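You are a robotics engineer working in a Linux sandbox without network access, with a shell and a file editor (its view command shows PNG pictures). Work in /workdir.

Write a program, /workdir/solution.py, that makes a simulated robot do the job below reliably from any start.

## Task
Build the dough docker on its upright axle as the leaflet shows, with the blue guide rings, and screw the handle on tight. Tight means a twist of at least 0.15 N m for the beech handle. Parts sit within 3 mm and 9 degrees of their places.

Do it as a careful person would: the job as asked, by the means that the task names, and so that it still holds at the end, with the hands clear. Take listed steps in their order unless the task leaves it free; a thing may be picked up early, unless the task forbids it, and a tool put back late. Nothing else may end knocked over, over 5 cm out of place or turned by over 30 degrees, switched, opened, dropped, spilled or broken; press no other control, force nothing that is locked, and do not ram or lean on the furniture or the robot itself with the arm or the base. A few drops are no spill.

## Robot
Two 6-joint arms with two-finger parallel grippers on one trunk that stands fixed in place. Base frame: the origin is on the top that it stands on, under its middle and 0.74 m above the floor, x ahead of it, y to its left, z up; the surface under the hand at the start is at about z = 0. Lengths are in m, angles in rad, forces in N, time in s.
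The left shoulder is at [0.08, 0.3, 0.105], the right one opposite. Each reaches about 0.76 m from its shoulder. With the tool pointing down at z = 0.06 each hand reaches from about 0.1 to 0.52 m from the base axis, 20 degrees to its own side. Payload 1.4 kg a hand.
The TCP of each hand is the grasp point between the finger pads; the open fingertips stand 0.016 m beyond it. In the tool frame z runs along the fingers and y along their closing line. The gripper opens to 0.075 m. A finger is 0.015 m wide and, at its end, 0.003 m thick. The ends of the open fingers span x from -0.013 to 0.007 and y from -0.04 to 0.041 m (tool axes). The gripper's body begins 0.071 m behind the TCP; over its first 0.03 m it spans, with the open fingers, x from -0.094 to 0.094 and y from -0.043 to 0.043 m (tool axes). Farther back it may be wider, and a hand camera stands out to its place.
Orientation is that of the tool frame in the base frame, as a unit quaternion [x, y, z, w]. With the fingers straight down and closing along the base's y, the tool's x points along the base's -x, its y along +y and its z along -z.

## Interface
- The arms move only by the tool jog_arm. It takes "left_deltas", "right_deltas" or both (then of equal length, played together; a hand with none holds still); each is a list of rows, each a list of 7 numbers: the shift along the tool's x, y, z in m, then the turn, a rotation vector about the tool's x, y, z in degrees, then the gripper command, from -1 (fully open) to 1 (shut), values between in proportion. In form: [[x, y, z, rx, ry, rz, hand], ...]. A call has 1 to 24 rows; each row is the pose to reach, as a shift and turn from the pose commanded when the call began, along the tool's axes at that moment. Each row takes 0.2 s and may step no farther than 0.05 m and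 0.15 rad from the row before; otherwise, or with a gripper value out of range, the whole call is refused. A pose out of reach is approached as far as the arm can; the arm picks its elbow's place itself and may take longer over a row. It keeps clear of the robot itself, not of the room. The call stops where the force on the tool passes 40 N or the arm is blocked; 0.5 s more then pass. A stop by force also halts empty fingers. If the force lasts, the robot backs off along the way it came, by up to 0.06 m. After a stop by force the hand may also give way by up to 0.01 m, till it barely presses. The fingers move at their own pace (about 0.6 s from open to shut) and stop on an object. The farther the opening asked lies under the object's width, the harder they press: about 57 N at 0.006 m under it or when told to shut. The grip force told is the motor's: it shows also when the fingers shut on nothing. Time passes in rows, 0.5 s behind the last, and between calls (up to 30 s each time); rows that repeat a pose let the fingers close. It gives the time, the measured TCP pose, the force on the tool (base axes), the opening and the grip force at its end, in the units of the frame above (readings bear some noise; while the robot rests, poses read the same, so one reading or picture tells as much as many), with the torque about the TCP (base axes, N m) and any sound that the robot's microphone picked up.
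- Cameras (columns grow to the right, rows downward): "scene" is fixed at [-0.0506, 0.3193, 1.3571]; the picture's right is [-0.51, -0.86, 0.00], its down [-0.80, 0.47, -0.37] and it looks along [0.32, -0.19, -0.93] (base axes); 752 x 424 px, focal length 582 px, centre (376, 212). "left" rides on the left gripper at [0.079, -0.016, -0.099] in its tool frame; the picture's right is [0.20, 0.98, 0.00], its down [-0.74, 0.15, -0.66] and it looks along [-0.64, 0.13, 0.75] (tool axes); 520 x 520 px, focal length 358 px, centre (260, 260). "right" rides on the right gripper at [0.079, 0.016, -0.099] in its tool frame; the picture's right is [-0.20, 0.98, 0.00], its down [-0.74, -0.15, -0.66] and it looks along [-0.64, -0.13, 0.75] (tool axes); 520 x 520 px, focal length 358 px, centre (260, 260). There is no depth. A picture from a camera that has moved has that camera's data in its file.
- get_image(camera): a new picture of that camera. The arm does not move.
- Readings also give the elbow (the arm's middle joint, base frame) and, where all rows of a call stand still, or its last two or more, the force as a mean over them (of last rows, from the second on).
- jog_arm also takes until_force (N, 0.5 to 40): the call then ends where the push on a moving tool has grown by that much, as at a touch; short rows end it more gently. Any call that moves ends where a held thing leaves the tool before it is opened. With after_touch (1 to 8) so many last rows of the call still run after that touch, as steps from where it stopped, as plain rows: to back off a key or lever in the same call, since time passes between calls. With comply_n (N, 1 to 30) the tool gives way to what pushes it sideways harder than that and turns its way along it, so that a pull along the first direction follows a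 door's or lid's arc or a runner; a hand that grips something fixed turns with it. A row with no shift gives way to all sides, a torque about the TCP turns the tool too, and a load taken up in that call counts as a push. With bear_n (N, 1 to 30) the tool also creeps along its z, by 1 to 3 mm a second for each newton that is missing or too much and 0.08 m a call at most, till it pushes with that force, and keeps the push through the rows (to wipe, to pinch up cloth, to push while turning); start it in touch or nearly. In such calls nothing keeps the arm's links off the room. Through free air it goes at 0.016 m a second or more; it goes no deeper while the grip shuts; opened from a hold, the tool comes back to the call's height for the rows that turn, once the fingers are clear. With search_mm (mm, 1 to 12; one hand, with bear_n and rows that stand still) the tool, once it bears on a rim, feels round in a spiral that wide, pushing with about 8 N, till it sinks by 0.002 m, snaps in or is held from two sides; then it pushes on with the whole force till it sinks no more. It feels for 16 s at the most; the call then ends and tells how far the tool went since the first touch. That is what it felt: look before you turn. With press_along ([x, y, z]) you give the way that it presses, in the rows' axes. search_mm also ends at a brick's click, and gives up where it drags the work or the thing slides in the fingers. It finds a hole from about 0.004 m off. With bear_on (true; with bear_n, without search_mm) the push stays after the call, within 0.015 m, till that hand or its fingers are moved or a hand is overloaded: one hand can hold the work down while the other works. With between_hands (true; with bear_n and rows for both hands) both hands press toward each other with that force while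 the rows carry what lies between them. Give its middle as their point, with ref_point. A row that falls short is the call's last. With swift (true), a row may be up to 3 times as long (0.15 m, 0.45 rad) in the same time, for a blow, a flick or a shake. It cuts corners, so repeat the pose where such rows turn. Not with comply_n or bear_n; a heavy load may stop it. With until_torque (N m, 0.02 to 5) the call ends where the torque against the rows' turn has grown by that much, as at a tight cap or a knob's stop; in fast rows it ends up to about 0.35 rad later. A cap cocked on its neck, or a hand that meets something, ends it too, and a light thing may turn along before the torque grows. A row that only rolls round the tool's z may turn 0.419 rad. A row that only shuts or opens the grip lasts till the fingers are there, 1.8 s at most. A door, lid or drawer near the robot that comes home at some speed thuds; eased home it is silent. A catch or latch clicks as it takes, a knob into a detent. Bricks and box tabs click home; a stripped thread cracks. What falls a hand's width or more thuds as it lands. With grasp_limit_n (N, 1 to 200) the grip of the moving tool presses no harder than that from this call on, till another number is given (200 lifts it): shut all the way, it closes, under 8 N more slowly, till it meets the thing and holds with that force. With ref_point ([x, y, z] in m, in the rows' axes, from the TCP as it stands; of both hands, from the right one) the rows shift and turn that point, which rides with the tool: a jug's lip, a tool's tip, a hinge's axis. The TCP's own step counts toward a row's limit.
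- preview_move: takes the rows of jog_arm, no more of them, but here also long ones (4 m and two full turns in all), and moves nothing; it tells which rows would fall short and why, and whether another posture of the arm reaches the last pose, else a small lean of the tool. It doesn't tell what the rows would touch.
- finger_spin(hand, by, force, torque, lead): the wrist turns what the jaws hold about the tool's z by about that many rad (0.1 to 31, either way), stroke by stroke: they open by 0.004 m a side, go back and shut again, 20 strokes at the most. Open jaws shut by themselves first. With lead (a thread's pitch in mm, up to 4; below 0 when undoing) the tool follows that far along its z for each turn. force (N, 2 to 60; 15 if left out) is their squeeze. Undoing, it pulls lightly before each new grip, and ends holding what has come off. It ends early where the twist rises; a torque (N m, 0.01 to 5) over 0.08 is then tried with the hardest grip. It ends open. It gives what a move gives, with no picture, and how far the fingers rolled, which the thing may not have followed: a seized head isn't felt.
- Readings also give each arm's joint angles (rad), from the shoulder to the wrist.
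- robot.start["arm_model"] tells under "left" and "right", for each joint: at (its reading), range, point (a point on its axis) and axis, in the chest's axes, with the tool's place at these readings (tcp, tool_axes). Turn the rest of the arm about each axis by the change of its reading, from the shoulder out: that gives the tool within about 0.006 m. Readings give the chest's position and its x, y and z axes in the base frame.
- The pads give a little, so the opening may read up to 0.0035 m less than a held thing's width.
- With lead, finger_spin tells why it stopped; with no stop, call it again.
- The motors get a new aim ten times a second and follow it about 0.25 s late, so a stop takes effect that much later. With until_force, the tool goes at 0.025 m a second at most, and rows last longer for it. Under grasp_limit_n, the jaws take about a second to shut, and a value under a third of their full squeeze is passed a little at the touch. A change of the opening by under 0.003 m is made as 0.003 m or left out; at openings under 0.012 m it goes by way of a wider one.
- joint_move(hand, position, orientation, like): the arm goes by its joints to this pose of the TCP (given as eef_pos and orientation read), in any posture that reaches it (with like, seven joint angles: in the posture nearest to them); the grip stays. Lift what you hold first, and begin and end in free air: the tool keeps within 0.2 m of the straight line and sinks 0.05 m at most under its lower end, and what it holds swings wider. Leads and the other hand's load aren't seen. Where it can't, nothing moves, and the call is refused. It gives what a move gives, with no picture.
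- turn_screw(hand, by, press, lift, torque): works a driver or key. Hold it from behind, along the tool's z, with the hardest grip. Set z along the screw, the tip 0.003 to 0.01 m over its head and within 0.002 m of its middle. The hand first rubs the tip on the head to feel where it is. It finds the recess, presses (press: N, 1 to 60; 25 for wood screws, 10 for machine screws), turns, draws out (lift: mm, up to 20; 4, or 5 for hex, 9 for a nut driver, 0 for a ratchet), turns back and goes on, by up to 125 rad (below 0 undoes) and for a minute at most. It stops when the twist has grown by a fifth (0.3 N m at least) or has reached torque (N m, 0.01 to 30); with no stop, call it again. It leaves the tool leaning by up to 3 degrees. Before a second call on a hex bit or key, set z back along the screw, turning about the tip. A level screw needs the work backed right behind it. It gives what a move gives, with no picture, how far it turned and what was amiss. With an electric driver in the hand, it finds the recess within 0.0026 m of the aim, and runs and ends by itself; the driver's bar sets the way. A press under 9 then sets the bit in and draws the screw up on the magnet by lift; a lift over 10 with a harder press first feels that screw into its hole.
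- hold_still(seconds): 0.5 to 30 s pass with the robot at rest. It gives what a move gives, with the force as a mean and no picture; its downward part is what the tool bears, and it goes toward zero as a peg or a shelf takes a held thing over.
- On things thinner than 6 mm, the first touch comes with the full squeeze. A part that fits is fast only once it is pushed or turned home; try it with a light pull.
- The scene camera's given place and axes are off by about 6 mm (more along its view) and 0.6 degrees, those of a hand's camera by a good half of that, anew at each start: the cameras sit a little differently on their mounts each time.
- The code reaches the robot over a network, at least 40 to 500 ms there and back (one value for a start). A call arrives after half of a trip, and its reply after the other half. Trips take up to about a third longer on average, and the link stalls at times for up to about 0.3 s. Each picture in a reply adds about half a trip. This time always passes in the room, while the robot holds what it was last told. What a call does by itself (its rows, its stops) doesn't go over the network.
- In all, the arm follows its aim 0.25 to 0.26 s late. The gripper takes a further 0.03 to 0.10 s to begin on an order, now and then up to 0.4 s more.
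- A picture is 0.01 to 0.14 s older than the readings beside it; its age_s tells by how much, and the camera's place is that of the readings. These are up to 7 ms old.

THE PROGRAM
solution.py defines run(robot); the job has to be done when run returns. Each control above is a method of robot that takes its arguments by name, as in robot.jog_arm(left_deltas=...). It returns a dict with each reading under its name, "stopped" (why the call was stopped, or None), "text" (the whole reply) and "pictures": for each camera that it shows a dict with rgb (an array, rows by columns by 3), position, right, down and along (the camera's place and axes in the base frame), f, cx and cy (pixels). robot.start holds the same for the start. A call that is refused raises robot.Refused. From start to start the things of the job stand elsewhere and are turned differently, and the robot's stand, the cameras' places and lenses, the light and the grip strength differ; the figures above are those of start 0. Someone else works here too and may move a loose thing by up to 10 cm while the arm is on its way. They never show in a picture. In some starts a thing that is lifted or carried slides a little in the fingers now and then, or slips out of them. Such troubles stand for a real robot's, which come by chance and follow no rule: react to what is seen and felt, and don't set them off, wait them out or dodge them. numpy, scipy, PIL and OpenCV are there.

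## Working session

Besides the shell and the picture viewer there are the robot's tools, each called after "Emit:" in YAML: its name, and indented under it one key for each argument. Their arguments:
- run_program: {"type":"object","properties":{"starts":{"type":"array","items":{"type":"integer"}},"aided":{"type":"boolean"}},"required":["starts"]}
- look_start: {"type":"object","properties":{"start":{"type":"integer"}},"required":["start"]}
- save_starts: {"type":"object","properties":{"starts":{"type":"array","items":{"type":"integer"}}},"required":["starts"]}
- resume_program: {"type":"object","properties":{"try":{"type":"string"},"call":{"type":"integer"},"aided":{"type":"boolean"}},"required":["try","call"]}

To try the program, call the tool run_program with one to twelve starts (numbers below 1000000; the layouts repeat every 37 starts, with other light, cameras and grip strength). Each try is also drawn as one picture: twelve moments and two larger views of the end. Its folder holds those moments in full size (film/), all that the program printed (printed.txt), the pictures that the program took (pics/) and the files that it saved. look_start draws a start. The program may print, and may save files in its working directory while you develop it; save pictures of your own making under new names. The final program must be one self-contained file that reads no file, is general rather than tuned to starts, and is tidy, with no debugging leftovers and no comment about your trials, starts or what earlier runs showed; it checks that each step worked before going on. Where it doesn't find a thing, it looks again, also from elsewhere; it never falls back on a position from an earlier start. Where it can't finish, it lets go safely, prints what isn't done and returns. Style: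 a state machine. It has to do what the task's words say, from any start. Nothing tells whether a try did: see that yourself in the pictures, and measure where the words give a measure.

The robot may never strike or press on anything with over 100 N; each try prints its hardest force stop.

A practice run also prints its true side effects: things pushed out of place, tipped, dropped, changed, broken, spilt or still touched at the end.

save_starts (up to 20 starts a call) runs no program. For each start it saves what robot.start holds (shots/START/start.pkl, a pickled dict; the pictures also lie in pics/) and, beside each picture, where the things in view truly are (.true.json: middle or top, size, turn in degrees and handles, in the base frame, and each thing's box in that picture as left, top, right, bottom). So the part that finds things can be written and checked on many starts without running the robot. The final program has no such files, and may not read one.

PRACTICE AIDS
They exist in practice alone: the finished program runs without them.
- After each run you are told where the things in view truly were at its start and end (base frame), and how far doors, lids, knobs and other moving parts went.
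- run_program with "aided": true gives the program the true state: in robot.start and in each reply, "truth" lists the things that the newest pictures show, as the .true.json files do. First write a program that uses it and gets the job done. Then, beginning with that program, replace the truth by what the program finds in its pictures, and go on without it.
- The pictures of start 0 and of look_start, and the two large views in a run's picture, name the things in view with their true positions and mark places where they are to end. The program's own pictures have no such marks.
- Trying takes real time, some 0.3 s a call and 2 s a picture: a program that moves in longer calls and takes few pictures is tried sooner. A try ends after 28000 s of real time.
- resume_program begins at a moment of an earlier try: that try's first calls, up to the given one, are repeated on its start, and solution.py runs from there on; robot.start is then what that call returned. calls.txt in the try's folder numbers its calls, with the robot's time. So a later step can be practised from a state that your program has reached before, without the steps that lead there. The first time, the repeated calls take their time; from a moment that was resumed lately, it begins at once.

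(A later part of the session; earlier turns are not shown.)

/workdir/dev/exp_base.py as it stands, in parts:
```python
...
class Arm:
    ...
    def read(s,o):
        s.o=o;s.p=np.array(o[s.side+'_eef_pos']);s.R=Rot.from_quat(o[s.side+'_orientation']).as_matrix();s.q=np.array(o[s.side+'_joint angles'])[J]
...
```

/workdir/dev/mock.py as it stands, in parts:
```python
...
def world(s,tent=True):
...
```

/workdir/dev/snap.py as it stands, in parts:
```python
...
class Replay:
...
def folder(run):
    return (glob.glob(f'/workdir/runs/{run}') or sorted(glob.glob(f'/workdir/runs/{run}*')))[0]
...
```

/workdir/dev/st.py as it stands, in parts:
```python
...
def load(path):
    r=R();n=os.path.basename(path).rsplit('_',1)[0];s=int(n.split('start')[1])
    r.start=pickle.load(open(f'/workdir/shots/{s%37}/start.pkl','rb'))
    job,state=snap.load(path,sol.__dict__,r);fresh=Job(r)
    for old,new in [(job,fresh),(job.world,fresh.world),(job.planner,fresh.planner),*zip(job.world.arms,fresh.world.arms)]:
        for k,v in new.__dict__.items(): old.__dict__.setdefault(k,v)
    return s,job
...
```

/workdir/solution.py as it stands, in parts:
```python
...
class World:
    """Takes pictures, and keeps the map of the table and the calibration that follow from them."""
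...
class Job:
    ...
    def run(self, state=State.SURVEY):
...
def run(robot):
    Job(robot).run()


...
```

```bash
cd /workdir/dev/src; cat 4_world.py
```

```text
# ---------------------------------------------------------------- what is known of the table

def capsule(points, start, end, radius):
    start, line = np.array(start), np.subtract(end, start)
    along = np.clip((points - start) @ line / (line @ line), 0, 1)
    return norm(points - start - along[..., None] * line) - radius


def column(across, z, top):
    """Distance to something that stands on the table, from the level distance to its side."""
    return np.hypot(np.maximum(across, 0), np.maximum(z - top, 0)) + np.minimum(np.maximum(across, z - top), 0)


def box(x, y, half_x, half_y):
    return column(abs(x) - half_x, abs(y), half_y)


def between(start, end):
    return np.linspace(start, end, int(abs(end - start).max() / 0.035) + 2)[1:]


def table_cells(middle, radius, step=0.04):
    cells = grid(np.arange(-0.04, 0.72, step), np.arange(-0.6, 0.9, step), [0.0])
    return cells[norm(cells[:, :2] - middle) < radius]


class Thing:
    """A disc or the handle, lying on the table; the handle's yaw is its heading from the ferrule."""

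    def __init__(self, kind, xy, yaw=0.0):
        self.kind, self.xy, self.yaw, self.sightings, self.present = kind, xy, yaw, [], True
        if kind in DISCS:
            self.span, self.length, self.height, self.axis = DISCS[kind].span, DISCS[kind].height, DISCS[kind].height, UP
        else:
            self.span, self.length, self.height, self.axis = HANDLE_FLATS, HANDLE_LENGTH, 2 * HANDLE_RADIUS, heading(yaw)

    @property
    def centre(self):
        return np.append(self.xy, self.height / 2)

    @property
    def sure(self):
        """Whether it was seen well enough, or laid there by the robot."""
        return not self.sightings or self.support > 3

    @property
    def support(self):
        return sum(sighting.distance ** -2 for sighting in self.sightings)

    def distance(self, points):
        if self.kind in DISCS:
            return column(norm(points[..., :2] - self.xy) - self.span / 2, points[..., 2], self.height)
        return capsule(points, self.centre - 0.026 * self.axis, self.centre + 0.026 * self.axis, HANDLE_RADIUS)


class World:
    """Takes pictures, and keeps the map of the table and the calibration that follow from them."""

    VOXEL, CORNER, VOXELS, TALLEST = 0.01, np.array([-0.2, -0.8, 0.0]), (100, 180, 36), 0.27

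    def __init__(self, robot):
        self.robot, self.scene = robot, SceneCamera()
        self.arms = [Arm(robot, "left"), Arm(robot, "right")]
        self.views, self.things, self.random = [], [], np.random.default_rng(0)
        self.stand = self.clutter = self.leaflet = None
        self.stand_yaw = 0.0
        self.tip = Thing("tip", None)
        self.seat, self.axle_top = SEAT_Z, TIP_Z

    def view(self, picture, camera):
        view = View(picture, camera)
        for arm in self.arms:
            centres, radii = arm.spheres(arm.read_angles)
            if arm is camera:
                arm.hide_fingers(view)
                centres, radii = centres[-5:], radii[-5:]
            view.hide_spheres(centres, radii)
        view.classify()
        return view

    def picture(self, camera):
        name = "scene" if camera is self.scene else camera.side
        return self.view(self.robot.get_image(camera=name)["pictures"][name], camera)

    def look(self, camera):
        """Takes a picture and enters the discs that it shows."""
        view = self.picture(camera)
        self.enter(view)
        return view

    def enter(self, view):
        """Adds the discs that a view shows, and strikes out the things whose places it shows empty."""
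        view.sightings = [sighting for sighting in sight_discs(view) if not self.on_stack(sighting)]
        known = [thing for thing in self.things if thing.present]
        self.views.append(view)
        self.assign(view.sightings, 0.008)
        if not view.camera.calibrated:
            return
        for thing in known:
            near = view.camera is self.scene or norm(thing.centre - view.position) < 0.45
            if near and all(sighting.view is not view for sighting in thing.sightings):
                bare, visible = view.share("table", thing.centre + circle(0.35 * thing.span, 0.3 * thing.height))
                nudged = any(new.present and new.sure and new.kind == thing.kind and new not in known
                             and thing.distance(new.centre) < 0.3 * new.span for new in self.things)
                if nudged or (bare > 0.75 and visible > 0.8 and view.steepness(thing.centre) > 0.35):
                    thing.present = False
                    dbg("gone", thing.kind, thing.xy, nudged)  #DBG
        self.weed()

    def on_stack(self, sighting):
        """Whether the line of sight meets the parts on the axle."""
        if self.seat == SEAT_Z:
            return False
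        stack = np.append(self.stand, 0) + np.linspace(SEAT_Z, self.seat, 6)[:, None] * UP
        return norm(np.cross(stack - sighting.view.position, sighting.view.ray(sighting.pixel))).min() < 0.028

    def assign(self, sightings, gate):
        """Gives each sighting to the thing that lies within the gate of its line of sight, or to a new one."""
        for sighting in sightings:
            view, ray = sighting.view, sighting.view.ray(sighting.pixel)
            rivals = [(norm(np.cross(thing.centre - view.position, ray)), index) for index, thing in enumerate(self.things)
                      if thing.present and thing.kind == sighting.kind and all(s.view is not view for s in thing.sightings)]
            miss, index = min(rivals, default=(np.inf, None))
            if miss > gate:
                self.things.append(Thing(sighting.kind, None))
            thing = self.things[-1 if miss > gate else index]
            thing.sightings.append(sighting)
            if thing.xy is None or view.camera.calibrated:
                thing.xy = np.average([s.view.at_height(s.pixel, s.z)[:2] for s in thing.sightings], 0,
                                      [(s.view.ray(s.pixel)[2] / s.distance) ** 4 for s in thing.sightings])

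    def weed(self):
        """Strikes out the things that overlap better seen ones, as shadows and far sightings do."""
        things = sorted((thing for thing in self.things if thing.present), key=lambda t: t.support if t.sightings else 10)
        for index, thing in enumerate(things):
            if thing.sightings and any(other.distance(thing.centre) < 0.15 * thing.span for other in things[index + 1:]):
                thing.present = False
                dbg("weed", thing.kind, thing.xy, len(thing.sightings))  #DBG

    def unassign(self, arm):
        for thing in self.things:
            thing.sightings = [sighting for sighting in thing.sightings if sighting.view.camera is not arm]
        self.things = [thing for thing in self.things if thing.sightings]

    def forget(self, arm):
        """Throws away all that an arm's camera has shown."""
        self.unassign(arm)
        self.views = [view for view in self.views if view.camera is not arm]
        arm.errors, arm.fingertips = np.zeros(len(arm.spread)), None
        self.adjust()

    def calibrate(self, arm):
        """Sorts an arm's sightings into things afresh, with gates that narrow as the cameras come to agree."""
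        views = [view for view in self.views if view.camera is arm]
        arm.find_fingertips(views)
        for gate in (0.045, 0.02, 0.008):
            self.unassign(arm)
            self.assign(sorted((s for view in views for s in view.sightings), key=lambda s: s.distance), gate)
            self.adjust(softness=gate / 0.008)
        self.find_stand()
        self.find_clutter()

    def adjust(self, softness=1.0):
        """Bundle adjustment of the arms' and cameras' errors and the things' places."""
        things = [thing for thing in [*self.things, self.tip] if len(thing.sightings) > 1]
        cameras = [*self.arms, self.scene]
        ends = np.cumsum([len(camera.spread) for camera in cameras])
        groups = []
        for camera in cameras:
            seen = [(index, s) for index, thing in enumerate(things) for s in thing.sightings if s.view.camera is camera]
            groups.append([np.array(column) for column in zip(*[
                (index, s.view.reading, s.z, (s.pixel - s.view.centre) / s.view.f, s.distance, s.view.f, s.vagueness)
                for index, s in seen])])

        def misses(values):
            *errors, places = np.split(values, ends)
            rows = [values[:ends[-1]]]
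            for camera, scaled, group in zip(cameras, errors, groups):
                if group:
                    index, readings, z, flat, distance, f, vagueness = group
                    position, axes = camera.place(readings, scaled * camera.spread)
                    points = np.column_stack([places.reshape(-1, 2)[index] / 100, z])
                    local = np.einsum("ni,nij->nj", points - position, axes)
                    miss = np.column_stack([(local[:, :2] / local[:, 2:] - flat) * f[:, None] / 0.6,
                                            (norm(local) / distance - 1) / vagueness]) / softness
                    rows.append((miss / (1 + (miss ** 2).sum(1, keepdims=True) / 6) ** 0.42).ravel())
                if camera is not self.scene and camera.fingertips is not None:
                    mount, axes = camera.camera_in_tool(scaled * camera.spread)
                    local = (camera.fingertips[0] - mount) @ axes
                    rows.append((local[:, :2] / local[:, 2:] - camera.fingertips[1]).ravel() / 0.0007)
            return np.concatenate(rows)

        start = np.concatenate([camera.errors / camera.spread for camera in cameras] + [100 * thing.xy for thing in things])
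        *errors, places = np.split(least_squares(misses, start, max_nfev=15, ftol=1e-4).x, ends)
        for camera, scaled in zip(cameras, errors):
            camera.errors = scaled * camera.spread
        for view in self.views:
            view.update()
        for thing in self.things:
            for sighting in thing.sightings[:1]:
                thing.xy = sighting.view.at_height(sighting.pixel, sighting.z)[:2]
        for thing, xy in zip(things, places.reshape(-1, 2) / 100):
            thing.xy = xy

    def find_stand(self):
        """Finds the stand by its colours, then its place and turn by its plate, and the leaflet near it."""
        places = grid(np.arange(0.12, 0.65, 0.01), np.arange(-0.6, 0.75, 0.01), [0.0])
        places = places[np.min([norm(places - arm.base) for arm in self.arms], 0) > 0.14]
        place, rating = best_match(self.views, STAND, places, np.array([0.01, 0.01, 0]))
        dbg("stand", place, rating)  #DBG
        if rating > 0.4:
            places = place + grid(*[np.arange(-0.02, 0.021, 0.004)] * 2, np.arange(-90, 90, 6) * DEG)
            place, rating = best_match(self.views, PLATE, places, np.array([0.004, 0.004, 6 * DEG]))
            self.stand, self.stand_yaw = place[:2], place[2]
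            dbg("plate", place * [1, 1, 1 / DEG], rating)  #DBG
            self.find_leaflet()

    def find_leaflet(self):
        """Finds the foot of the leaflet, whose face leans back and so leaves room over the parts before it."""
        places = grid(np.arange(0.1, 0.8, 0.01), np.arange(-0.7, 0.9, 0.01), [0.0])
        places = places[norm(places[:, :2] - self.stand) < 0.4]
        places = places[match(self.views, [("white", circle(0.012, 0.004, 6)), ("table", circle(0.012, 0, 6))], places) > 0.4]
        if len(places):
            places = (places[:, None] + grid([0], [0], np.arange(-90, 90, 7.5) * DEG)).reshape(-1, 3)
            place, rating = best_match(self.views, LEAFLET, places, np.array([0.012, 0.012, 4 * DEG]))
            self.leaflet = place if rating > 0.7 else None
            dbg("leaflet", place * [1, 1, 1 / DEG], rating)  #DBG

    def find_tip(self, arm):
        """Measures the axle's tip in the hand cameras' views and calibrates the arms by it; tells how many of an arm's views agree."""
        self.tip.xy = self.stand if self.tip.xy is None else self.tip.xy
        views = [view for view in self.views if view.camera is not self.scene and view.camera.calibrated]
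        for reach in (0.014, 0.005):
            sightings = (sight_tip(view, np.append(self.tip.xy, TIP_Z), 0.045, reach) for view in views)
            self.tip.sightings = [sighting for sighting in sightings if sighting]
            self.adjust(softness=3)
            self.adjust()
        tip = np.append(self.tip.xy, TIP_Z)
        dbg("tip", self.tip.xy, self.stand, [(s.view.camera.side[0], *(s.view.project(tip) - s.pixel).round(1).tolist()) for s in self.tip.sightings])  #DBG
        return sum(s.view.camera is arm and norm(s.view.project(tip) - s.pixel) < 3 for s in self.tip.sightings)

    def find_handle(self, views):
        """The handle as some views show it, or None; a handle that was known elsewhere is struck out."""
        places = grid(np.arange(-0.1, 0.7, 0.008), np.arange(-0.6, 0.85, 0.008), [0.0])
        places = places[match(views, [("beech", 0.018 * UP[None])], places) > 0.5]
        places = places[abs(norm(places[:, :2] - self.stand) - 0.3) < 0.25]
        if len(places):
            places = (places[:, None] + grid([0], [0], np.arange(0, 360, 15) * DEG)).reshape(-1, 3)
            place, rating = best_match(views, HANDLE, places, np.array([0.008, 0.008, 15 * DEG]))
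            dbg("handle", place * [1, 1, 1 / DEG], rating)  #DBG
            if rating > 0.75:
                for thing in self.things:
                    thing.present = thing.present and thing.kind != "handle"
                self.things.append(Thing("handle", place[:2], place[2]))
                return self.things[-1]
        return None

    def bare(self, points):
        """Whether the views see bare table behind the points."""
        bare = seen = 0
        for view in self.views:
            share, visible = view.share("table", points[..., None, :])
            weight = visible * view.steepness(points) ** 2
            bare, seen = bare + share * weight, seen + weight
        return bare > np.maximum(0.3 * seen, 0.08)

    def find_clutter(self):
        """Maps the distance to all unknown things: whatever is left after carving out the free lines of sight."""
        cells = grid(np.arange(self.VOXELS[0]), np.arange(self.VOXELS[1]), [0]) * self.VOXEL + self.CORNER
        covered = ~self.bare(cells)
        levels = np.array([0.02, 0.035, 0.06, 0.1, 0.15, 0.2])
        heights = np.zeros(len(cells))
        heights[covered] = np.where(self.bare(cells[covered, None] + levels[:, None] * UP), levels, self.TALLEST).min(1)
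        known = np.min([self.distances(cells, but=("table", "clutter", *self.things))]
                       + [thing.distance(cells) for thing in self.things if thing.sure], 0)
        heights[(known < 0.012) | ((known < 0.035) & (heights < 0.07))] = 0
        heights = cv2.medianBlur(heights.reshape(self.VOXELS[:2]).astype(np.float32), 3)
        self.heights = heights  #DBG
        free = np.arange(self.VOXELS[2]) * self.VOXEL >= heights[..., None]
        self.clutter = (distance_transform_edt(free) - 0.8) * self.VOXEL

    def distances(self, points, but=()):
        """Distance of points from what stands on the table; 'but' lists what is left out."""
        x, y, z = np.moveaxis(points, -1, 0)
        found = [column(np.hypot(x, y) - 0.048, z, 0.07), column(np.hypot(x, y) - 0.04, z, 0.13),
                 capsule(points, [0, 0, 0.1], [-0.17, 0, 0.55], 0.026)]
        if "table" not in but:
            found.append(z)
        found += [column(box(x - arm.base[0], y - arm.base[1], 0.046, 0.114), z, 0.062) for arm in self.arms]
        if self.leaflet is not None:
            back, along, _ = np.moveaxis((points - self.leaflet * [1, 1, 0]) @ rot(self.leaflet[2] * UP), -1, 0)
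            face = (abs(back - LEAFLET_SLOPE * LEAFLET_HEIGHT) + LEAFLET_SLOPE * (z - LEAFLET_HEIGHT)) / np.hypot(1, LEAFLET_SLOPE)
            found.append(column(column(face, abs(along), LEAFLET_WIDTH / 2 + 0.005), z, LEAFLET_HEIGHT) - 0.002)
        if self.stand is not None:
            across = norm(points[..., :2] - self.stand)
            along, aside, _ = np.moveaxis((points - np.append(self.stand, 0)) @ rot(self.stand_yaw * UP), -1, 0)
            found += [column(box(along, aside, 0.04, 0.05), z, 0.005), column(box(along, aside, 0.021, 0.024) - 0.004, z, 0.05),
                      column(across - 0.016, z, SEAT_Z)]
            if "axle" not in but:
                found += [column(across - 0.029, z, self.seat if self.seat > SEAT_Z else 0),
                          column(across - (0.008 if self.axle_top == TIP_Z else HANDLE_RADIUS), z, self.axle_top)]
        found += [thing.distance(points) for thing in self.things if thing.present and thing not in but]
        if "clutter" not in but:
            found.append(z - self.TALLEST if self.clutter is None else
                         map_coordinates(self.clutter, np.moveaxis(points - self.CORNER, -1, 0) / self.VOXEL, order=1, mode="nearest"))
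        return np.minimum.reduce(found)

    def clearance(self, arm, angles, but=(), **hand):
        """The least gap round an arm at rows of angles, with the other at rest; negative where it collides or cannot reach."""
        gaps = 0.5 * (arm.links.margin(angles) - 0.03)
        reachable = gaps > -0.03
        if reachable.any():
            centres, radii = arm.spheres(angles[reachable], **hand)
            gap = np.minimum((self.distances(centres[:, :-6], but) - radii[:-6]).min(1),
                             (self.distances(centres[:, -6:-3], (*but, "clutter")) - radii[-6:-3]).min(1))
            above = (centres[..., 2] - radii)[:, -len(HAND_SPHERES) - 21:].min(1)
            other = self.arms[arm is self.arms[0]]
            other_centres, other_radii = other.spheres(other.rest)
            apart = norm(centres[:, :, None] - other_centres[-24::2]) - radii[:, None] - other_radii[-24::2] - 0.03
            folded = norm(centres[:, :-12, None] - centres[:, None, -6:]) - radii[:-12, None] - radii[-6:]
            gaps[reachable] = np.minimum.reduce([gaps[reachable], gap, above, apart.min((1, 2)), folded.min((1, 2))])
        return gaps

    def waypoints(self, arm, ends, scatter):
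        """Joint angles for a path to pass through: drawn back from its ends, raised, swung round and scattered."""
        position, rotation, _ = arm.links.chain(ends.repeat(12, 0))
        _, back, up = grid([0, 1], [0, 0.03, 0.07], [0, 0.03, 0.08, 0.15]).T
        drawn = arm.links.angles(position - back[:, None] * rotation[..., 2] + up[:, None] * UP, rotation)[back + up > 0]
        lifted = (ends[:, None] + grid([0], [0, -0.15, -0.35, -0.6], [-0.3, 0, 0.3], [0], [0], [0])).reshape(-1, 6)
        swung = np.column_stack([lifted[::-1, 0], lifted[:, 1:]])
        scattered = [lifted + self.random.normal(0, 0.6 * self.random.random(), lifted.shape) for _ in range(scatter)]
        nodes = np.vstack([drawn, lifted, swung, *scattered])
        return nodes[self.clearance(arm, nodes) > 0.008]

    def route(self, arm, goal, scatter=2):
        """The corners of a path in joint angles from the arm's aim to the goal that keeps clear, or None."""
        ends = np.array([arm.links.angles(*arm.aim), goal])
        gaps = self.clearance(arm, ends)
        if gaps[1] < -0.01:
            return None
        nodes = np.vstack([ends, self.waypoints(arm, ends, scatter)])
        lengths, clear = norm((nodes[:, None] - nodes) * [1, 1, 1, 0.4, 0.4, 0.3]) + 0.2, set()
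        for _ in range(500):
            before = dijkstra(lengths, indices=1, return_predecessors=True)[1]
            if before[0] < 0:
                break
            path = [0]
            while path[-1] != 1:
                path.append(before[path[-1]])
            for a, b in (edge for edge in zip(path, path[1:]) if edge not in clear):
                line = between(nodes[a], nodes[b])
                needed = np.minimum(gaps, 0.012) - 0.002 + 0.04 * np.maximum(norm(line[:, None] - ends) - 0.1, 0)
                if (self.clearance(arm, line) < np.minimum(needed.min(1), 0.018)).any():
                    lengths[a, b] = lengths[b, a] = np.inf
                    break
                clear.add((a, b))
            else:
                return nodes[path]
        return None

    def travel(self, arm, *goals):
        """Moves an arm round whatever is in the way to the first of some joint angles that it can get to."""
        for scatter in (2, 12):
            for index, goal in enumerate(goals):
                path = self.route(arm, goal, scatter)
                if path is not None:
                    arm.trim = np.zeros(6)
                    for start, end in zip(path, path[1:]):
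                        arm.follow(list(zip(*arm.links.chain(between(start, end))[:2])))
                    return index
        raise NoWay(f"the {arm.side} arm has no free way")

    def look_over(self, arm, targets, weights=1.0, since=0):
        """Takes a picture from where the hand's camera best sees those targets that it has seen least."""
        def sharpness(position, axes):
            rays = targets - position[:, None]
            local = rays @ axes
            framed = (abs(local[..., 0]) < 0.6 * local[..., 2]) & (abs(local[..., 1] + 0.36 * local[..., 2]) < 0.28 * local[..., 2])
            return framed * ramp(-unit(rays)[..., 2], 0.35, 0.8) / np.maximum(norm(rays), 0.25)

        seen = sum(sharpness(view.position[None], view.axes[None])[0] * view.pixels(targets)[1]
                   for view in self.views[since:] if view.camera is arm)
        angles = self.random.uniform([-1.3, -1.0, 0.5, 2.0, -0.8, -1.9], [1.3, 0.9, 2.4, 3.3, 0.8, 1.9], (6000, 6))
        angles[:, 0] += azimuth(targets.mean(0) - arm.base)
        angles[:, 3] -= angles[:, 1] + angles[:, 2]
        angles = angles[arm.links.margin(angles) > 0.1]
        ratings = (sharpness(*arm.place(np.pad(angles, [(0, 0), (0, 1)]), arm.errors)) * weights / (1 + seen) ** 1.5).sum(1)
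        angles = angles[np.argsort(-ratings)[:600]]
        with suppress(NoWay):
            self.travel(arm, *angles[self.clearance(arm, angles) > 0.035][:6])
        return self.look(arm)
```

```bash
cd /workdir/dev/src; cat 6_job.py
```

```text
# ---------------------------------------------------------------- the job

class State(Enum):
    SURVEY = auto()
    CALIBRATE = auto()
    ALIGN = auto()
    CHOOSE = auto()
    SEARCH = auto()
    PICK = auto()
    LAY = auto()
    MOUNT = auto()
    CHECK = auto()
    SCREW = auto()
    RECOVER = auto()
    FINISH = auto()
    RELEASE = auto()
    DONE = auto()


# Offsets (along the hand's heading, across it) at which a bore is tried on the axle's tip.
PECKS = 0.0016 * np.array([(0, 0), (1, 0), (-1, 0), (0, 1), (0, -1), (2, 0), (-2, 0), (1.2, 1), (-1.2, 1), (1.2, -1),
                           (-1.2, -1), (3, 0), (-3, 0)])
# Where the hand looks at the tip from: its turn from the mounting heading, how far behind and how far above the tip.
TIP_LOOKS = [(40 * DEG, 0.025, 0.035), (-40 * DEG, 0.025, 0.035), (0, 0.03, 0.055), (0, 0, 0.03), (65 * DEG, 0.03, 0.045),
             (-65 * DEG, 0.03, 0.045), (20 * DEG, 0, 0.035), (-20 * DEG, 0, 0.035), (10 * DEG, 0.05, 0.04), (0, 0.015, 0.02)]


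class Job:
    def __init__(self, robot):
        self.robot, self.world = robot, World(robot)
        self.planner = Planner(self.world)
        self.todo = STACK + ["handle", "screwing"]
        self.arm = self.plan = self.hold = self.gripped = self.reference = self.lost_at = None
        self.to_calibrate, self.to_align = [], []
        self.searches = self.search_start = self.setbacks = self.picks = 0

    def run(self, state=State.SURVEY):
        while state is not State.DONE:
            dbg("==", state.name, self.todo[:1])  #DBG
            try:
                state = getattr(self, state.name.lower())()
            except (Trouble, self.robot.Refused) as trouble:
                print(f"{state.name.lower()}: {trouble}")
                dbg("TROUBLE", trouble)  #DBG
                self.setbacks += 1
                endings = {State.FINISH: State.RELEASE, State.RELEASE: State.DONE}
                state = endings.get(state, State.RECOVER if self.setbacks < 8 else State.FINISH)
        print("Not done: " + ", ".join(self.todo) if self.todo else "The docker is built and its handle is tight.")

    def use(self, arm):
        """Makes an arm the working one, once the other is out of the way."""
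        if self.arm not in (None, arm):
            self.park(self.arm)
        self.arm = arm

    def park(self, arm):
        self.world.travel(arm, arm.rest)

    def progress(self):
        self.todo.pop(0)
        self.setbacks = self.picks = 0

    # -- looking round

    def survey(self):
        """Raises both arms out of the way and looks for the stand from above."""
        world = self.world
        if not world.views:
            world.look(world.scene)
            for arm in world.arms:
                position, rotation = arm.pose
                side = np.cross(UP, heading(arm.read_angles[0]))
                arm.move(*[(position * [1, 1, 0] + z * UP, rot(-lean * DEG * side) @ rotation) for z, lean in ((0.17, 12), (0.32, 45))])
        for arm in world.arms:
            self.park(arm)
        world.look(world.scene)
        world.find_stand()
        if world.stand is not None:
            world.find_clutter()
        middle = np.array([0.35, 0.1]) if world.stand is None else world.stand
        self.to_calibrate = sorted(world.arms, key=lambda arm: norm(middle - arm.base[:2]) - 0.08 * arm.mirror[1])
        return State.CALIBRATE

    def unseen(self):
        """Whether any of the discs that are needed has not been seen well yet."""
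        seen = [thing.kind for thing in self.world.things if thing.present and thing.sure]
        return any(seen.count(kind) < STACK.count(kind) for kind in STACK)

    def calibrate(self):
        """Has an arm look over the table, which finds the parts and calibrates the arm."""
        world, arm = self.world, self.to_calibrate[0]
        self.use(arm)
        arm.grip(OPENING)
        for looks in (5, 4):
            for _ in range(looks):
                cells = table_cells(arm.base[:2] + [0.3, 0] if world.stand is None else world.stand, 0.42)
                things = [thing.centre for thing in world.things if thing.present]
                world.look_over(arm, np.vstack([cells, *things]), np.repeat([1.0, 12.0], [len(cells), len(things)]))
            world.calibrate(arm)
        if world.stand is None:
            raise Trouble("the axle's stand is not to be seen")
        sightings = [s for thing in world.things if len(thing.sightings) > 1 for s in thing.sightings if s.view.camera is arm]
        arm.calibrated = len(sightings) > 11 or not self.planner.arms
        dbg("things", arm.side, len(sightings), [(t.kind, len(t.sightings), t.xy.round(3).tolist()) for t in world.things if t.present], (arm.errors / arm.spread).round(1))  #DBG
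        world.scene.calibrated = True
        world.weed()
        if arm.calibrated:
            self.planner.arms.append(arm)
            self.to_align.insert(0, arm)
            for _ in range(3):
                cells = table_cells(world.stand, 0.4, 0.02)
                cells = cells[~world.bare(cells) & (world.distances(cells, but=("table", "clutter")) > 0.015)]
                if len(cells) and self.unseen():
                    world.look_over(arm, cells, 1 / (0.1 + norm(cells - arm.base)) ** 2)
        else:
            world.forget(arm)
        self.to_calibrate.pop(0)
        return State.CALIBRATE if self.to_calibrate else State.ALIGN

    def align(self):
        """Has an arm measure the axle's tip from round the pose in which it would bring the parts there."""
        world, planner, arm = self.world, self.planner, self.to_align[0]
        yaw = planner.axle_yaw(arm, "wheel", Hold(np.array([0.008, 0, 0.017]), 45 * DEG))
        if np.isfinite(yaw):
            self.use(arm)
            arm.grip(OPENING)
            for count, (turn, behind, above) in enumerate(TIP_LOOKS, 1):
                parts, leans = grid([1, 0.7, 0.4], np.array([36, 42, 48, 56]) * DEG).T
                yaws = yaw + turn * parts
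                goals = arm.angles(np.append(world.stand, TIP_Z + above) - behind * heading(yaws), leaning(yaws, leans))
                with suppress(NoWay):
                    world.travel(arm, *goals[world.clearance(arm, goals) > 0.012][:3])
                    world.look(arm)
                if count >= 4 and count % 2 == 0 and world.find_tip(arm) > (3 if count < 8 else 2):
                    planner.builders.insert(0, arm)
                    break
        self.to_align.pop(0)
        if self.to_align:
            return State.ALIGN
        world.find_stand()
        world.find_handle(world.views)
        world.find_clutter()
        planner.yaws.clear()
        dbg("builders", [a.side for a in planner.builders], [(t.kind, round(t.support), t.xy.round(3).tolist()) for t in world.things if t.present])  #DBG
        if not planner.builders:
            print("The axle's tip is not to be seen.")
        return State.CHOOSE if planner.builders else State.FINISH

    def search(self):
        """Looks for the next part again: first where it was lost, then everywhere and with each hand."""
        world, arms = self.world, self.planner.arms
        self.searches += 1
        if self.searches > 24:
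            print(f"There is no {self.todo[0]} to be had.")
            return State.FINISH
        if self.searches == 1:
            self.search_start = len(world.views)
        if self.searches % 7 == 2:
            self.park(self.arm)
            world.look(world.scene)
        else:
            self.use(self.arm if self.searches < 5 else arms[(self.searches - 5) // 5 % len(arms)])
            self.arm.grip(OPENING)
            near = self.lost_at is not None and self.searches < 5
            cells = table_cells(self.lost_at, 0.13) if near else table_cells(world.stand, 0.5)
            world.look_over(self.arm, cells, since=self.search_start)
        if self.todo[0] == "handle":
            world.find_handle(world.views[self.search_start:])
        world.find_clutter()
        return State.CHOOSE

    # -- fetching a part

    def choose(self):
        """Chooses the next part, the arm for it and its grasp."""
        self.plan = plan = self.planner.plan(self.todo, self.arm)
        if plan is None:
            return State.SEARCH
        dbg("plan", plan.arm.side, plan.thing.kind, plan.thing.xy, plan.grasp / DEG, round(plan.cost, 1), plan.yaw, plan.place)  #DBG
        self.picks += 1
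        if self.picks > 20:
            print(f"The {self.todo[0]} cannot be brought to the axle.")
            return State.FINISH
        self.use(plan.arm)
        return State.PICK

    def lose(self, thing, where):
        thing.present, self.lost_at, self.hold, self.arm.load = False, where[:2], None, NO_LOAD
        dbg("LOST", thing.kind, where)  #DBG

    def locate(self, thing, centre, view):
        """The part's middle as a close view shows it, or None if it is not where it was thought to be."""
        if thing.kind == "handle":
            place, rating = best_match([view], HANDLE, np.append(thing.xy, thing.yaw)[None], np.array([0.008, 0.008, 15 * DEG]))
            shift = np.append(place[:2] - thing.xy, 0) @ rot(thing.yaw * UP)
            dbg(" handle", rating, shift, wrap(place[2] - thing.yaw) / DEG)  #DBG
            return centre if rating > 0.55 and (abs(shift) < [0.013, 0.007, 1]).all() else None
        moves = np.diag([0.004, 0.004, 0.001, 0, 0, 0])[:3]
        fit = fit_part(view, thing.kind, centre, UP, moves, reaches=(8, 4, 2, 1.5))
        dbg(" fit", ((fit.centre - thing.centre) * 1e3).round(1), fit.quality)  #DBG
        return fit.centre if fit.quality > 0.45 and norm(fit.centre - centre) < 0.008 else None

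    def confirm_handle(self):
        """Looks at the handle afresh from two sides, and tells whether the plan still fits it."""
        world, known, first = self.world, self.plan.thing, len(self.world.views)
        for _ in range(2):
            world.look_over(self.arm, known.centre + circle(0.05), since=first)
        seen = world.find_handle(world.views[first:])
        if seen is None:
            self.lose(known, known.xy)
            return False
        self.plan = self.plan._replace(thing=seen)
        return norm(seen.xy - known.xy) < 0.005 and abs(wrap(seen.yaw - known.yaw)) < 10 * DEG

    def descend(self, pose, heights):
        """Comes down to a pose at the table. One that the arm does not get to is not tried again."""
        arm = self.arm
        arm.sink(pose, heights)
        if 0.0025 < norm(arm.miss(pose)) < 0.007:
            arm.sink(pose, heights[-1:])
        if norm(arm.miss(pose)) > 0.005:
            self.planner.blocked.append((arm, arm.angles(*pose)))
            arm.trim = np.zeros(6)
            arm.move(raised(pose))
            raise Stopped(f"the {arm.side} hand does not get down to the table")

    def pick(self):
        """Comes down over the part, measuring it twice on the way, grips it and lifts it."""
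        if self.plan.thing.kind == "handle" and not self.confirm_handle():
            return State.CHOOSE
        world, planner, (_, arm, thing, grasp, _, _) = self.world, self.planner, self.plan
        centre, (position, rotation) = thing.centre, grasp_pose(thing, grasp)
        hover, room = (position + ABOVE * UP, rotation), planner.gaps(arm, grasp_pose(thing, grasp[None]), thing)[0]
        arm.opening = opening_for(thing)
        try:
            world.travel(arm, arm.angles(*hover))
        except NoWay:
            planner.blocked.append((arm, arm.angles(position, rotation)))
            raise
        for heights in ([0.034, 0.02], [0.012, 0.005, 0.0]):
            centre = self.locate(thing, centre, world.look(arm))
            if centre is None or not thing.present:
                self.lose(thing, thing.xy)
            if not thing.present or planner.gaps(arm, grasp_pose(thing, grasp[None]), thing)[0] < min(room, 0.003) - 0.004:
                arm.move(hover)
                return State.CHOOSE
            if heights[-1]:
                arm.sink(grasp_pose(thing, grasp, centre), heights)
        self.descend(grasp_pose(thing, grasp, centre), heights)
        arm.grip(0.0)
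        self.gripped, thing.xy = arm.pose, centre[:2]
        dbg(" shut", arm.width)  #DBG
        if not self.holding():
            planner.blocked.append((arm, arm.angles(position, rotation)))
            arm.grip(opening_for(thing))
            arm.move(hover)
            self.lose(thing, thing.xy)
            raise Trouble(f"the jaws missed the {thing.kind}")
        self.hold, thing.present = hold_of(thing, centre, thing.axis, self.gripped), False
        self.searches, self.lost_at = 0, None
        self.reference = self.in_hand(world.picture(arm), self.hold)
        stations = np.linspace(0, thing.length, 7)[1::2] if thing.kind == "handle" else [thing.length / 2]
        arm.load = np.array([[*(self.hold.point + upright(self.hold) * station), thing.span / 2 + 0.002] for station in stations])
        arm.move(raised(self.gripped), step=0.015)
        return State.LAY if self.plan.yaw is None else State.MOUNT

    def holding(self):
        return abs(self.arm.width - self.plan.thing.span) < 0.005

    def dropped(self):
        """Notes it if the part has left the hand."""
        if self.holding():
            return False
        print(f"The {self.plan.thing.kind} slipped out of the hand.")
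        self.lose(self.plan.thing, self.arm.pose[0])
        self.arm.grip(opening_for(self.plan.thing))
        return True

    def in_hand(self, view, hold):
        """The hold as the hand's camera shows it, and the quality of that measurement."""
        thing, (position, rotation) = self.plan.thing, self.arm.bent(view.reading, self.arm.errors)
        dbg_keep("hand", view, kind=thing.kind, hold=tuple(hold), pose=(position, rotation))  #DBG
        hidden, view.hidden = view.hidden, np.zeros_like(view.hidden)
        axis = rotation @ upright(hold)
        moves = np.zeros((4, 6))
        moves[:3, :3], moves[3, 3:] = np.diag([0.003, 0.0007, 0.003]) @ rotation.T, 5 * DEG * rotation[:, 1]
        centre = position + rotation @ hold.point + axis * thing.length / 2
        fit = fit_part(view, thing.kind, centre, axis, moves, reaches=(8, 4, 2, 1.5))
        seen = hold_of(thing, fit.centre, fit.axis, (position, rotation))
        dbg(" in hand", (hold.point * 1e3).round(1), round(hold.lean / DEG, 1), (seen.point * 1e3).round(1), round(seen.lean / DEG, 1), fit.quality)  #DBG
        return seen, fit.quality

    def lay(self):
        """Lays the held part down on a free place."""
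        world, arm, thing = self.world, self.arm, self.plan.thing
        if self.dropped():
            return State.CHOOSE
        planned = [] if self.plan.place is None else [self.plan.place]
        places = np.array([*planned, *self.planner.places(arm, thing, self.gripped)[:40:10], np.append(thing.xy, 0)])
        positions, rotations = shifted(self.gripped, thing, places)
        index = world.travel(arm, *arm.angles(positions + ABOVE * UP, rotations))
        if self.dropped():
            return State.CHOOSE
        self.descend((positions[index], rotations[index]), [0.025, 0.012, 0.005, 0.0005])
        arm.grip(opening_for(thing))
        self.hold, arm.load = None, NO_LOAD
        world.things.append(Thing(thing.kind, places[index, :2], thing.yaw + places[index, 2]))
        arm.move((positions[index] + ABOVE * UP, rotations[index]))
        return State.CHOOSE

    # -- building

    def on_axle(self, height, offset=(0, 0)):
        """The pose that holds the part's lower face at a height over the axle's tip."""
        point = np.append(self.world.tip.xy, TIP_Z + height) + rot(self.plan.yaw * UP) @ [*offset, 0]
        return over(point, self.hold, self.plan.yaw)

    def peck(self, offset):
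        """Lowers the part onto the tip with a light push, and tells how far below the tip it has got."""
        arm, pose = self.arm, self.on_axle(0, offset)
        arm.move(self.on_axle(0.018, offset), step=0.012)
        arm.sink(pose, [0.013, 0.008, 0.004], self.hold.point)
        arm.move(self.on_axle(-0.013, offset), step=0.004)
        dbg(" peck", offset * 1e3, (arm.miss(pose, self.hold.point) @ rot(self.plan.yaw * UP) * 1e3).round(1))  #DBG
        return arm.miss(pose, self.hold.point)[2]

    def mount(self):
        """Brings the part over the axle, finds the tip with its bore and slides it on."""
        world, arm, thing = self.world, self.arm, self.plan.thing
        if self.dropped():
            return State.CHOOSE
        world.travel(arm, arm.angles(*self.on_axle(ABOVE)), arm.angles(*self.on_axle(0.035)))
        arm.sink(self.on_axle(0), [0.035, 0.022], self.hold.point)
        if self.dropped():
            return State.CHOOSE if thing.kind == "handle" else State.CHECK
        view = world.picture(arm)
        self.in_hand(view, self.hold)
        tip, shift = np.append(world.tip.xy, TIP_Z), np.zeros(2)
        sighting = sight_tip(view, tip, min(TIP_Z - world.seat, 0.04), 0.004)
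        if sighting:
            ray = view.ray(sighting.pixel)
            shift[1] = (view.position + ray * (ray @ (tip - view.position)) - tip) @ np.cross(UP, heading(self.plan.yaw))
        dbg(" tip", shift * 1e3, sighting and (sighting.pixel - view.project(tip)).round(1))  #DBG
        level = self.peck(shift + [0, 0.008]) if thing.kind == "handle" else 0.0
        for offset in PECKS + shift:
            depth = self.peck(offset) - level
            if not self.holding():
                self.let_go(self.on_axle(-0.013, offset))
                return State.CHECK
            if thing.kind == "handle" and depth > 0.0035:
                self.let_go(self.on_axle(-depth - level, offset))
                return State.CHECK
            if thing.kind != "handle" and depth > 0.006:
                low = self.on_axle(max(world.seat + 0.002 - TIP_Z, -0.07 - thing.length / 2), offset)
                arm.move(low, step=0.008)
                dbg(" low", (arm.miss(low) * 1e3).round(1))  #DBG
                if arm.miss(low)[2] > -0.007 or not self.holding():
                    self.let_go(low)
                    return State.CHECK
        raise Trouble(f"the {thing.kind} does not go on the axle")

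    def let_go(self, pose):
        """Opens the jaws at a pose on the axle, and lifts the hand off the handle."""
        arm, thing = self.arm, self.plan.thing
        if thing.kind == "handle":
            arm.move(pose)
        arm.grip(max(opening_for(thing), 0.06))
        self.hold, arm.load = None, NO_LOAD
        if thing.kind == "handle":
            arm.move(raised(pose), step=0.015)

    def check(self):
        """Looks whether the part is in its place on the axle."""
        world, arm, thing = self.world, self.arm, self.plan.thing
        if thing.kind == "handle":
            world.axle_top = TIP_Z + HANDLE_LENGTH
            dbg_keep("stands", world.picture(arm), tip=world.tip.xy)  #DBG
            self.progress()
            return State.SCREW
        disc, hold = DISCS[thing.kind], hold_of(thing, thing.centre, thing.axis, self.gripped)
        centre = np.append(world.tip.xy, world.seat + disc.height / 2)
        for height in (0.055, 0.04, 0.075):
            height = max(world.seat + height, TIP_Z - 0.075)
            arm.move(over(np.append(world.tip.xy, height), hold, self.plan.yaw), step=0.015)
            view = world.picture(arm)
            fit = fit_part(view, thing.kind, centre, UP, np.diag([0.001, 0.001, 0.002, 0, 0, 0])[:3], reaches=(6, 3, 2, 1.5))
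            share = view.share(disc.colour, fit.centre + circle(0.8 * disc.radius, disc.height / 2, 24))[0]
            dbg(" seat", ((fit.centre - centre) * 1e3).round(1), fit.quality, share)  #DBG
            if fit.quality + share > 0.95:
                world.seat += disc.height
                self.progress()
                break
        else:
            print(f"The {thing.kind} is not in its place.")
            self.lose(thing, world.stand)
        arm.move(over(np.append(world.tip.xy, TIP_Z + ABOVE), hold, self.plan.yaw), step=0.02)
        return State.CHOOSE

    def screw(self):
        """Turns the handle in strokes till it is so tight that its corners force the jaws apart."""
        world = self.world
        middle, point = np.append(world.tip.xy, TIP_Z + 0.042), np.array([0, 0, 0.004])
        arm, lean, first, stroke = self.planner.strokes(point, middle, self.arm)
        dbg("strokes", arm.side, lean / DEG, first / DEG, stroke / DEG)  #DBG

        def pose(angle, down=0.0):
            return over(middle - down * UP, Hold(point, lean), first - angle)

        def swing(start, end):
            arm.move(*[pose(angle) for angle in np.linspace(start, end, 25)])

        self.use(arm)
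        arm.opening = 0.06
        world.travel(arm, arm.angles(*raised(pose(stroke / 2))))
        arm.move(pose(stroke / 2), step=0.015)
        angle, turned, widths, twists, tight, there = stroke / 2, 0.0, [], [], False, True
        while not tight and turned < 9 * 2 * np.pi:
            swing(angle, 0)
            angle = 0
            arm.correct(pose(0), point)
            arm.move(pose(0))
            arm.grip(0.0, force=32)
            there = abs(arm.width - HANDLE_FLATS) < 0.005
            if not there:
                break
            widths.append(arm.width)
            row = []  #DBG
            for angle in np.arange(15 * DEG, stroke + 0.01, 15 * DEG):
                arm.move(*[pose(angle - back * DEG, 0.004) for back in (10, 5, 0)], turn=0.07)
                twists.append(arm.moment[2])
                twist, turned = twists[-1] - np.median(twists), turned + 15 * DEG
                tight = arm.width > np.median(widths) + 0.0008 and twist > 0.22
                row.append((round(arm.width * 1e3, 1), round(float(twists[-1]), 2)))  #DBG
                if tight:
                    break
            dbg(" stroke", round(turned / DEG), (arm.miss(pose(angle), point) * 1e3).round(1), round(widths[-1] * 1e3, 1), row)  #DBG
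            arm.grip(0.06)
        arm.grip(0.06)
        swing(angle, stroke / 2)
        arm.move(raised(pose(stroke / 2)), step=0.015)
        dbg_keep("screwed", world.picture(arm), tip=world.tip.xy)  #DBG
        if not there:
            self.todo.insert(0, "handle")
            self.lost_at, world.axle_top = world.stand, TIP_Z
            raise Trouble("the handle is not on the axle")
        if not tight:
            raise Trouble("the handle does not get tight")
        print(f"The handle took {turned / 2 / np.pi:.1f} turns and a twist of {twist:.2f} N m.")
        self.progress()
        return State.FINISH

    # -- ending

    def clear(self):
        """Lifts a held part off the axle and lays it down, or opens an empty hand; then takes the hand away."""
        arm = self.arm
        if self.hold is not None:
            position, rotation = arm.pose
            if self.plan.yaw is not None and norm((position + rotation @ self.hold.point)[:2] - self.world.tip.xy) < 0.015:
                arm.move(self.on_axle(0.035), step=0.012)
            self.plan = self.plan._replace(yaw=None, place=None)
            self.lay()
        if arm is not None:
            arm.grip(max(arm.opening, 0.06) if self.todo[:1] == ["screwing"] else arm.opening or OPENING)
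            self.park(arm)

    def recover(self):
        """Gets the hand clear after a setback, and takes the job up where it stands."""
        self.clear()
        if self.to_calibrate:
            return State.CALIBRATE
        if self.to_align:
            return State.ALIGN
        if not self.planner.builders:
            return State.SURVEY
        return State.SCREW if self.todo[0] == "screwing" else State.CHOOSE

    def finish(self):
        self.clear()
        return State.DONE

    def release(self):
        """Lets go where the hand is, when it cannot be taken away."""
        self.arm.grip(OPENING)
        return State.DONE


def run(robot):
    Job(robot).run()
```

```bash
cd /workdir/dev; cat debug_tail.py; cat build.py; cat snap.py; cat sim.py
```

```text
import pickle, traceback, time, re
np.set_printoptions(precision=4, suppress=True, linewidth=200)
_out = []
_log = []
def dbg(*a):
    _out.append('[%d] ' % len(_log) + ' '.join(('%.4f' % x if isinstance(x, float) else str(x)) for x in a))
    if DBG_PRINT: print(_out[-1])
_keep = []
def dbg_keep(tag, view, **data):
    _keep.append((len(_log) - 1, tag, view.camera.side if hasattr(view.camera, 'side') else 'scene', view.position, view.axes, view.camera.wood, np.packbits(view.hidden), data))
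DBG_PRINT = False
class Logged:
    def __init__(s, robot):
        s.r = robot; s.start = robot.start; s.Refused = robot.Refused; _log.clear(); _out.clear(); _log.append(('start', {}, robot.start))
    def __getattr__(s, n):
        f = getattr(s.r, n)
        def g(**k):
            try: o = f(**k)
            except s.Refused as e:
                _log.append((n, k, {'refused': str(e)})); raise
            _log.append((n, k, o))
            odd = [l for l in o.get('text', '').splitlines() if not re.match(r'(clock|left|right|chest|taken|stops so far)', l)]
            if odd: dbg('TEXT', odd)
            return o
        return g
_run = globals().get('run')
def run(robot):
    try:
        (globals().get('experiment') or _run)(Logged(robot))
    except Exception:
        dbg(traceback.format_exc()); print('CRASH', traceback.format_exc()[-400:])
    finally:
        dbg('cpu', time.process_time()); pickle.dump(_log, open('log.pkl', 'wb')); pickle.dump(_keep, open('keep.pkl', 'wb')); open('out.txt', 'w').write('\n'.join(_out) + '\n')
import glob,sys,re
mode=sys.argv[1] if len(sys.argv)>1 else 'debug'
src=''.join(open(f).read() for f in sorted(glob.glob('/workdir/dev/src/*.py')))
if mode=='final':
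    src=''.join(l for l in src.splitlines(True) if not l.rstrip().endswith('#DBG'))
    open('/workdir/solution.py','w').write(src)
else:
    extra=open('/workdir/dev/debug_tail.py').read()
    open('/workdir/dev/sol.py','w').write(src+extra)
    if mode!='lib': open('/workdir/solution.py','w').write(src+extra+''.join(open(f).read() for f in sys.argv[2:]))
# snap.py RUN CALL : rebuilds the Job of an earlier try at the last state boundary with <= CALL calls made; writes state.pkl
import sys,glob,pickle,types,io
class Halt(BaseException): pass
class Refused(Exception): pass
class Replay:
    def __init__(s,L): s.L=L;s.i=0;s.start=L[0][2];s.Refused=Refused
    def __getattr__(s,n):
        if n.startswith('__'): raise AttributeError(n)
        def g(**k):
            s.i+=1
            if s.i>=len(s.L): raise Halt()
            assert s.L[s.i][0]==n,(s.i,n,s.L[s.i][0])
            o=s.L[s.i][2]
            if 'refused' in o: raise Refused(o['refused'])
            return o
        return g
def folder(run):
    return (glob.glob(f'/workdir/runs/{run}') or sorted(glob.glob(f'/workdir/runs/{run}*')))[0]
def build(run,call):
    d=folder(run);L=pickle.load(open(d+'/log.pkl','rb'))
    m=types.ModuleType('snapmod');sys.modules['snapmod']=m;exec(compile(open(d+'/solution.py').read(),d+'/solution.py','exec'),m.__dict__)
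    r=Replay(L);got={}
    import os
    if os.path.exists(d+'/state_in.pkl'):
        job,first=load(d+'/state_in.pkl',m.__dict__,r)
    else: job,first=m.Job(r),None
    def dbg(*a):
        if a[0]=='==' and r.i>=call:
            got['state']=a[1];raise Halt()
        if a[0]=='things' or a[0]=='==': pass
    m.dbg=dbg
    oview=m.World.view
    def view(s,*a,**k):
        v=oview(s,*a,**k);v.call=r.i;return v
    m.World.view=view
    try: job.run(*([m.State[first]] if first else []))
    except Halt: pass
    return job,got.get('state'),r,L
class P(pickle.Pickler):
    def persistent_id(s,o): return 'robot' if isinstance(o,Replay) else None
def load(path,space,robot):
    class U(pickle.Unpickler):
        def find_class(s,mod,name): return space[name] if mod=='snapmod' else super().find_class(mod,name)
        def persistent_load(s,p): return robot
    return U(open(path,'rb')).load()
def current(run,call):
    """The Job of an earlier try, in the classes of the current sol.py."""
    import sol
    job,state,r,L=build(run,call);b=io.BytesIO();P(b).dump((job,state));open('/tmp/cur.pkl','wb').write(b.getvalue())
    job,state=load('/tmp/cur.pkl',sol.__dict__,r);return job,state,r,L
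if __name__=='__main__':
    job,state,r,L=build(sys.argv[1],int(sys.argv[2]))
    P(open('/workdir/dev/state.pkl','wb')).dump((job,state));print('state',state,'after call',r.i,job.todo)
# kinematic dry run of the whole job on the true layouts, with random arm errors and no pictures
from mock import *
import sys,time,sol,traceback
class Bot:
    class Refused(Exception): pass
    def __init__(s,job): s.job=job;s.calls=0;s.rows=0;s.width={a.side:OPENING for a in job.world.arms};s.turn=0;s.worst=1
    def jog_arm(s,grasp_limit_n=None,**k):
        (key,rows),=k.items();side=key.split('_')[0];arm=s.job.world.arms[side=='right'];p,r=arm.aim;s.calls+=1;s.rows+=len(rows)
        R=np.array(rows);assert np.isfinite(R).all()
        st=np.diff(np.vstack([np.zeros(3),R[:,:3]]),axis=0);assert norm(st).max()<0.05
        M=rot(np.vstack([np.zeros(3),R[:,3:6]*DEG]));assert norm(rotvec(M[1:]@M[:-1].transpose(0,2,1))).max()<0.15
        a=arm.links.angles(p+R[:,:3]@r.T,r@M[1:]);s.worst=min(s.worst,arm.links.margin(a).min())
        p,r=p+r@R[-1,:3],r@M[-1];w=(1-R[-1,6])/2*OPENING;mom=0
        if w==0:
            w=s.job.plan.thing.span
            if s.job.todo[0]=='screwing':
                s.turn+=1
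                if s.turn>12: w+=0.002;mom=1
        return {'stopped':None,side+'_eef_pos':p,side+'_orientation':Rotation.from_matrix(r).as_quat(),side+'_force':[0,0,0],side+'_moment':[0,0,mom],side+'_grip_width':w}
class V:
    def share(s,*a): return 1,1
sol.fit_part=lambda v,k,c,a,m,**o:Fit(c,a,1.0);sol.sight_tip=lambda *a:None;sol.dbg_keep=lambda *a,**k:None;sol.print=lambda *a:None
def trial(s,seed,shuffle=False):
    job=world(s);w=job.world;rng=np.random.default_rng(seed);job.robot=bot=Bot(job)
    for k in set(STACK)|{'handle'}:
        while sum(t.kind==k for t in w.things)<job.todo.count(k): job.todo.remove(k)
    if shuffle:
        for t in w.things:
            if t.kind!='red ring' and (t.kind=='handle' or rng.random()<0.3):
                for _ in range(50):
                    n=Thing(t.kind,t.xy+rng.uniform(0.03,0.1)*heading(rng.uniform(0,7))[:2],rng.uniform(0,7))
                    if w.distances(n.centre[None],but=(t,'table'))[0]>max(t.span,t.length)/2+0.01 and n.xy[0]>0.08 and norm(n.xy-w.stand)<0.36: t.__dict__.update(n.__dict__);break
    for a in w.arms: a.robot=bot;a.errors=rng.normal(0,0.8,len(a.spread))*a.spread;a.calibrated=True
    w.picture=w.look=lambda c:V();w.find_tip=lambda arm:9;w.find_stand=w.find_clutter=lambda:None
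    w.find_handle=lambda v:next((t for t in w.things if t.kind=='handle' and t.present),None)
    job.in_hand=lambda v,h:(h,1);job.locate=lambda t,c,v:c
    job.peck=lambda off,op=job.peck:(op(off),0.0)[1] if off[1]>0.007 else op(off)
    job.planner.arms=sorted(w.arms,key=lambda a:a is not job.builder);job.to_align=job.planner.arms[::-1]
    sol._out.clear();t0=time.time()
    try: job.run(State.ALIGN)
    except Exception: sol._out.append('TROUBLE CRASH '+traceback.format_exc()[-600:])
    o=sol._out;plans=[l.split() for l in o if ' plan ' in l]
    det=[p[2][0]+'~'+p[3][:3] for p in plans if p[-1]!='None'];tr=[l[12:] for l in o if 'TROUBLE' in l]
    print(s,seed,f'{time.time()-t0:.0f}s',bot.calls,f'{bot.worst:.2f}',''.join(a.side[0] for a in job.planner.builders),''.join(p[2][0] for p in plans),*det[:5],*[l[12:].replace('.0000','') for l in o if 'strokes' in l][:1],
          'SEARCH'*any('== SEARCH' in l for l in o),list(dict.fromkeys(tr))[:3] or '',job.todo[:1] or '',flush=True)
    return job
if __name__=='__main__':
    seed=int(sys.argv[1])
    for s in [int(a) for a in sys.argv[2:]]: trial(s,seed*100+s,seed>=10)
```

```bash
cd /workdir/dev; cat > mem.py <<'EOF'
# mem.py RUN : replays a try with its own code and tells the peak memory by function
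import sys,pickle,types,tracemalloc,functools,snap
d=snap.folder(sys.argv[1]);L=pickle.load(open(d+'/log.pkl','rb'))
src=open(sys.argv[2] if len(sys.argv)>2 else d+'/solution.py').read()
m=types.ModuleType('snapmod');sys.modules['snapmod']=m;exec(compile(src,'s','exec'),m.__dict__)
peaks={}
def wrap(cls,n):
    f=getattr(cls,n)
    @functools.wraps(f)
    def g(*a,**k):
        b=tracemalloc.get_traced_memory()[0];tracemalloc.reset_peak()
        try: return f(*a,**k)
        finally: peaks[n]=max(peaks.get(n,0),(tracemalloc.get_traced_memory()[1]-b)>>20)
    setattr(cls,n,g)
for n in 'view adjust find_leaflet find_handle find_clutter clearance'.split(): wrap(m.World,n)
ob=m.best_match
class H: pass
H.best_match=ob;wrap(H,'best_match');m.best_match=H.best_match
ot=m.World.travel
def tr(*a,**k):
    peaks['before travel']=max(peaks.get('before travel',0),(tracemalloc.get_traced_memory()[1]-tracemalloc.get_traced_memory()[0])>>20);return ot(*a,**k)
m.World.travel=tr
m.dbg_keep=lambda *a,**k:None
r=snap.Replay(L);tracemalloc.start();job=m.Job(r)
try: job.run()
except BaseException as e: print('ended',repr(e)[:100])
print(r.i,len(L),'views',len(job.world.views),'held',tracemalloc.get_traced_memory()[0]>>20,peaks)
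EOF
timeout 550 python mem.py 019_start113; python -c "
import numpy,scipy.optimize,scipy.ndimage,scipy.sparse.csgraph,scipy.spatial.transform,cv2,resource;print(resource.getrusage(0).ru_maxrss>>10,'MB base')"
```

```text
The handle took 4.1 turns and a twist of 0.77 N m.
The docker is built and its handle is tight.
665 666 views 55 held 134 {'view': 24, 'before travel': 26, 'clearance': 32, 'best_match': 13, 'find_leaflet': 7, 'find_clutter': 31, 'adjust': 2, 'find_handle': 2}
91 MB base
```

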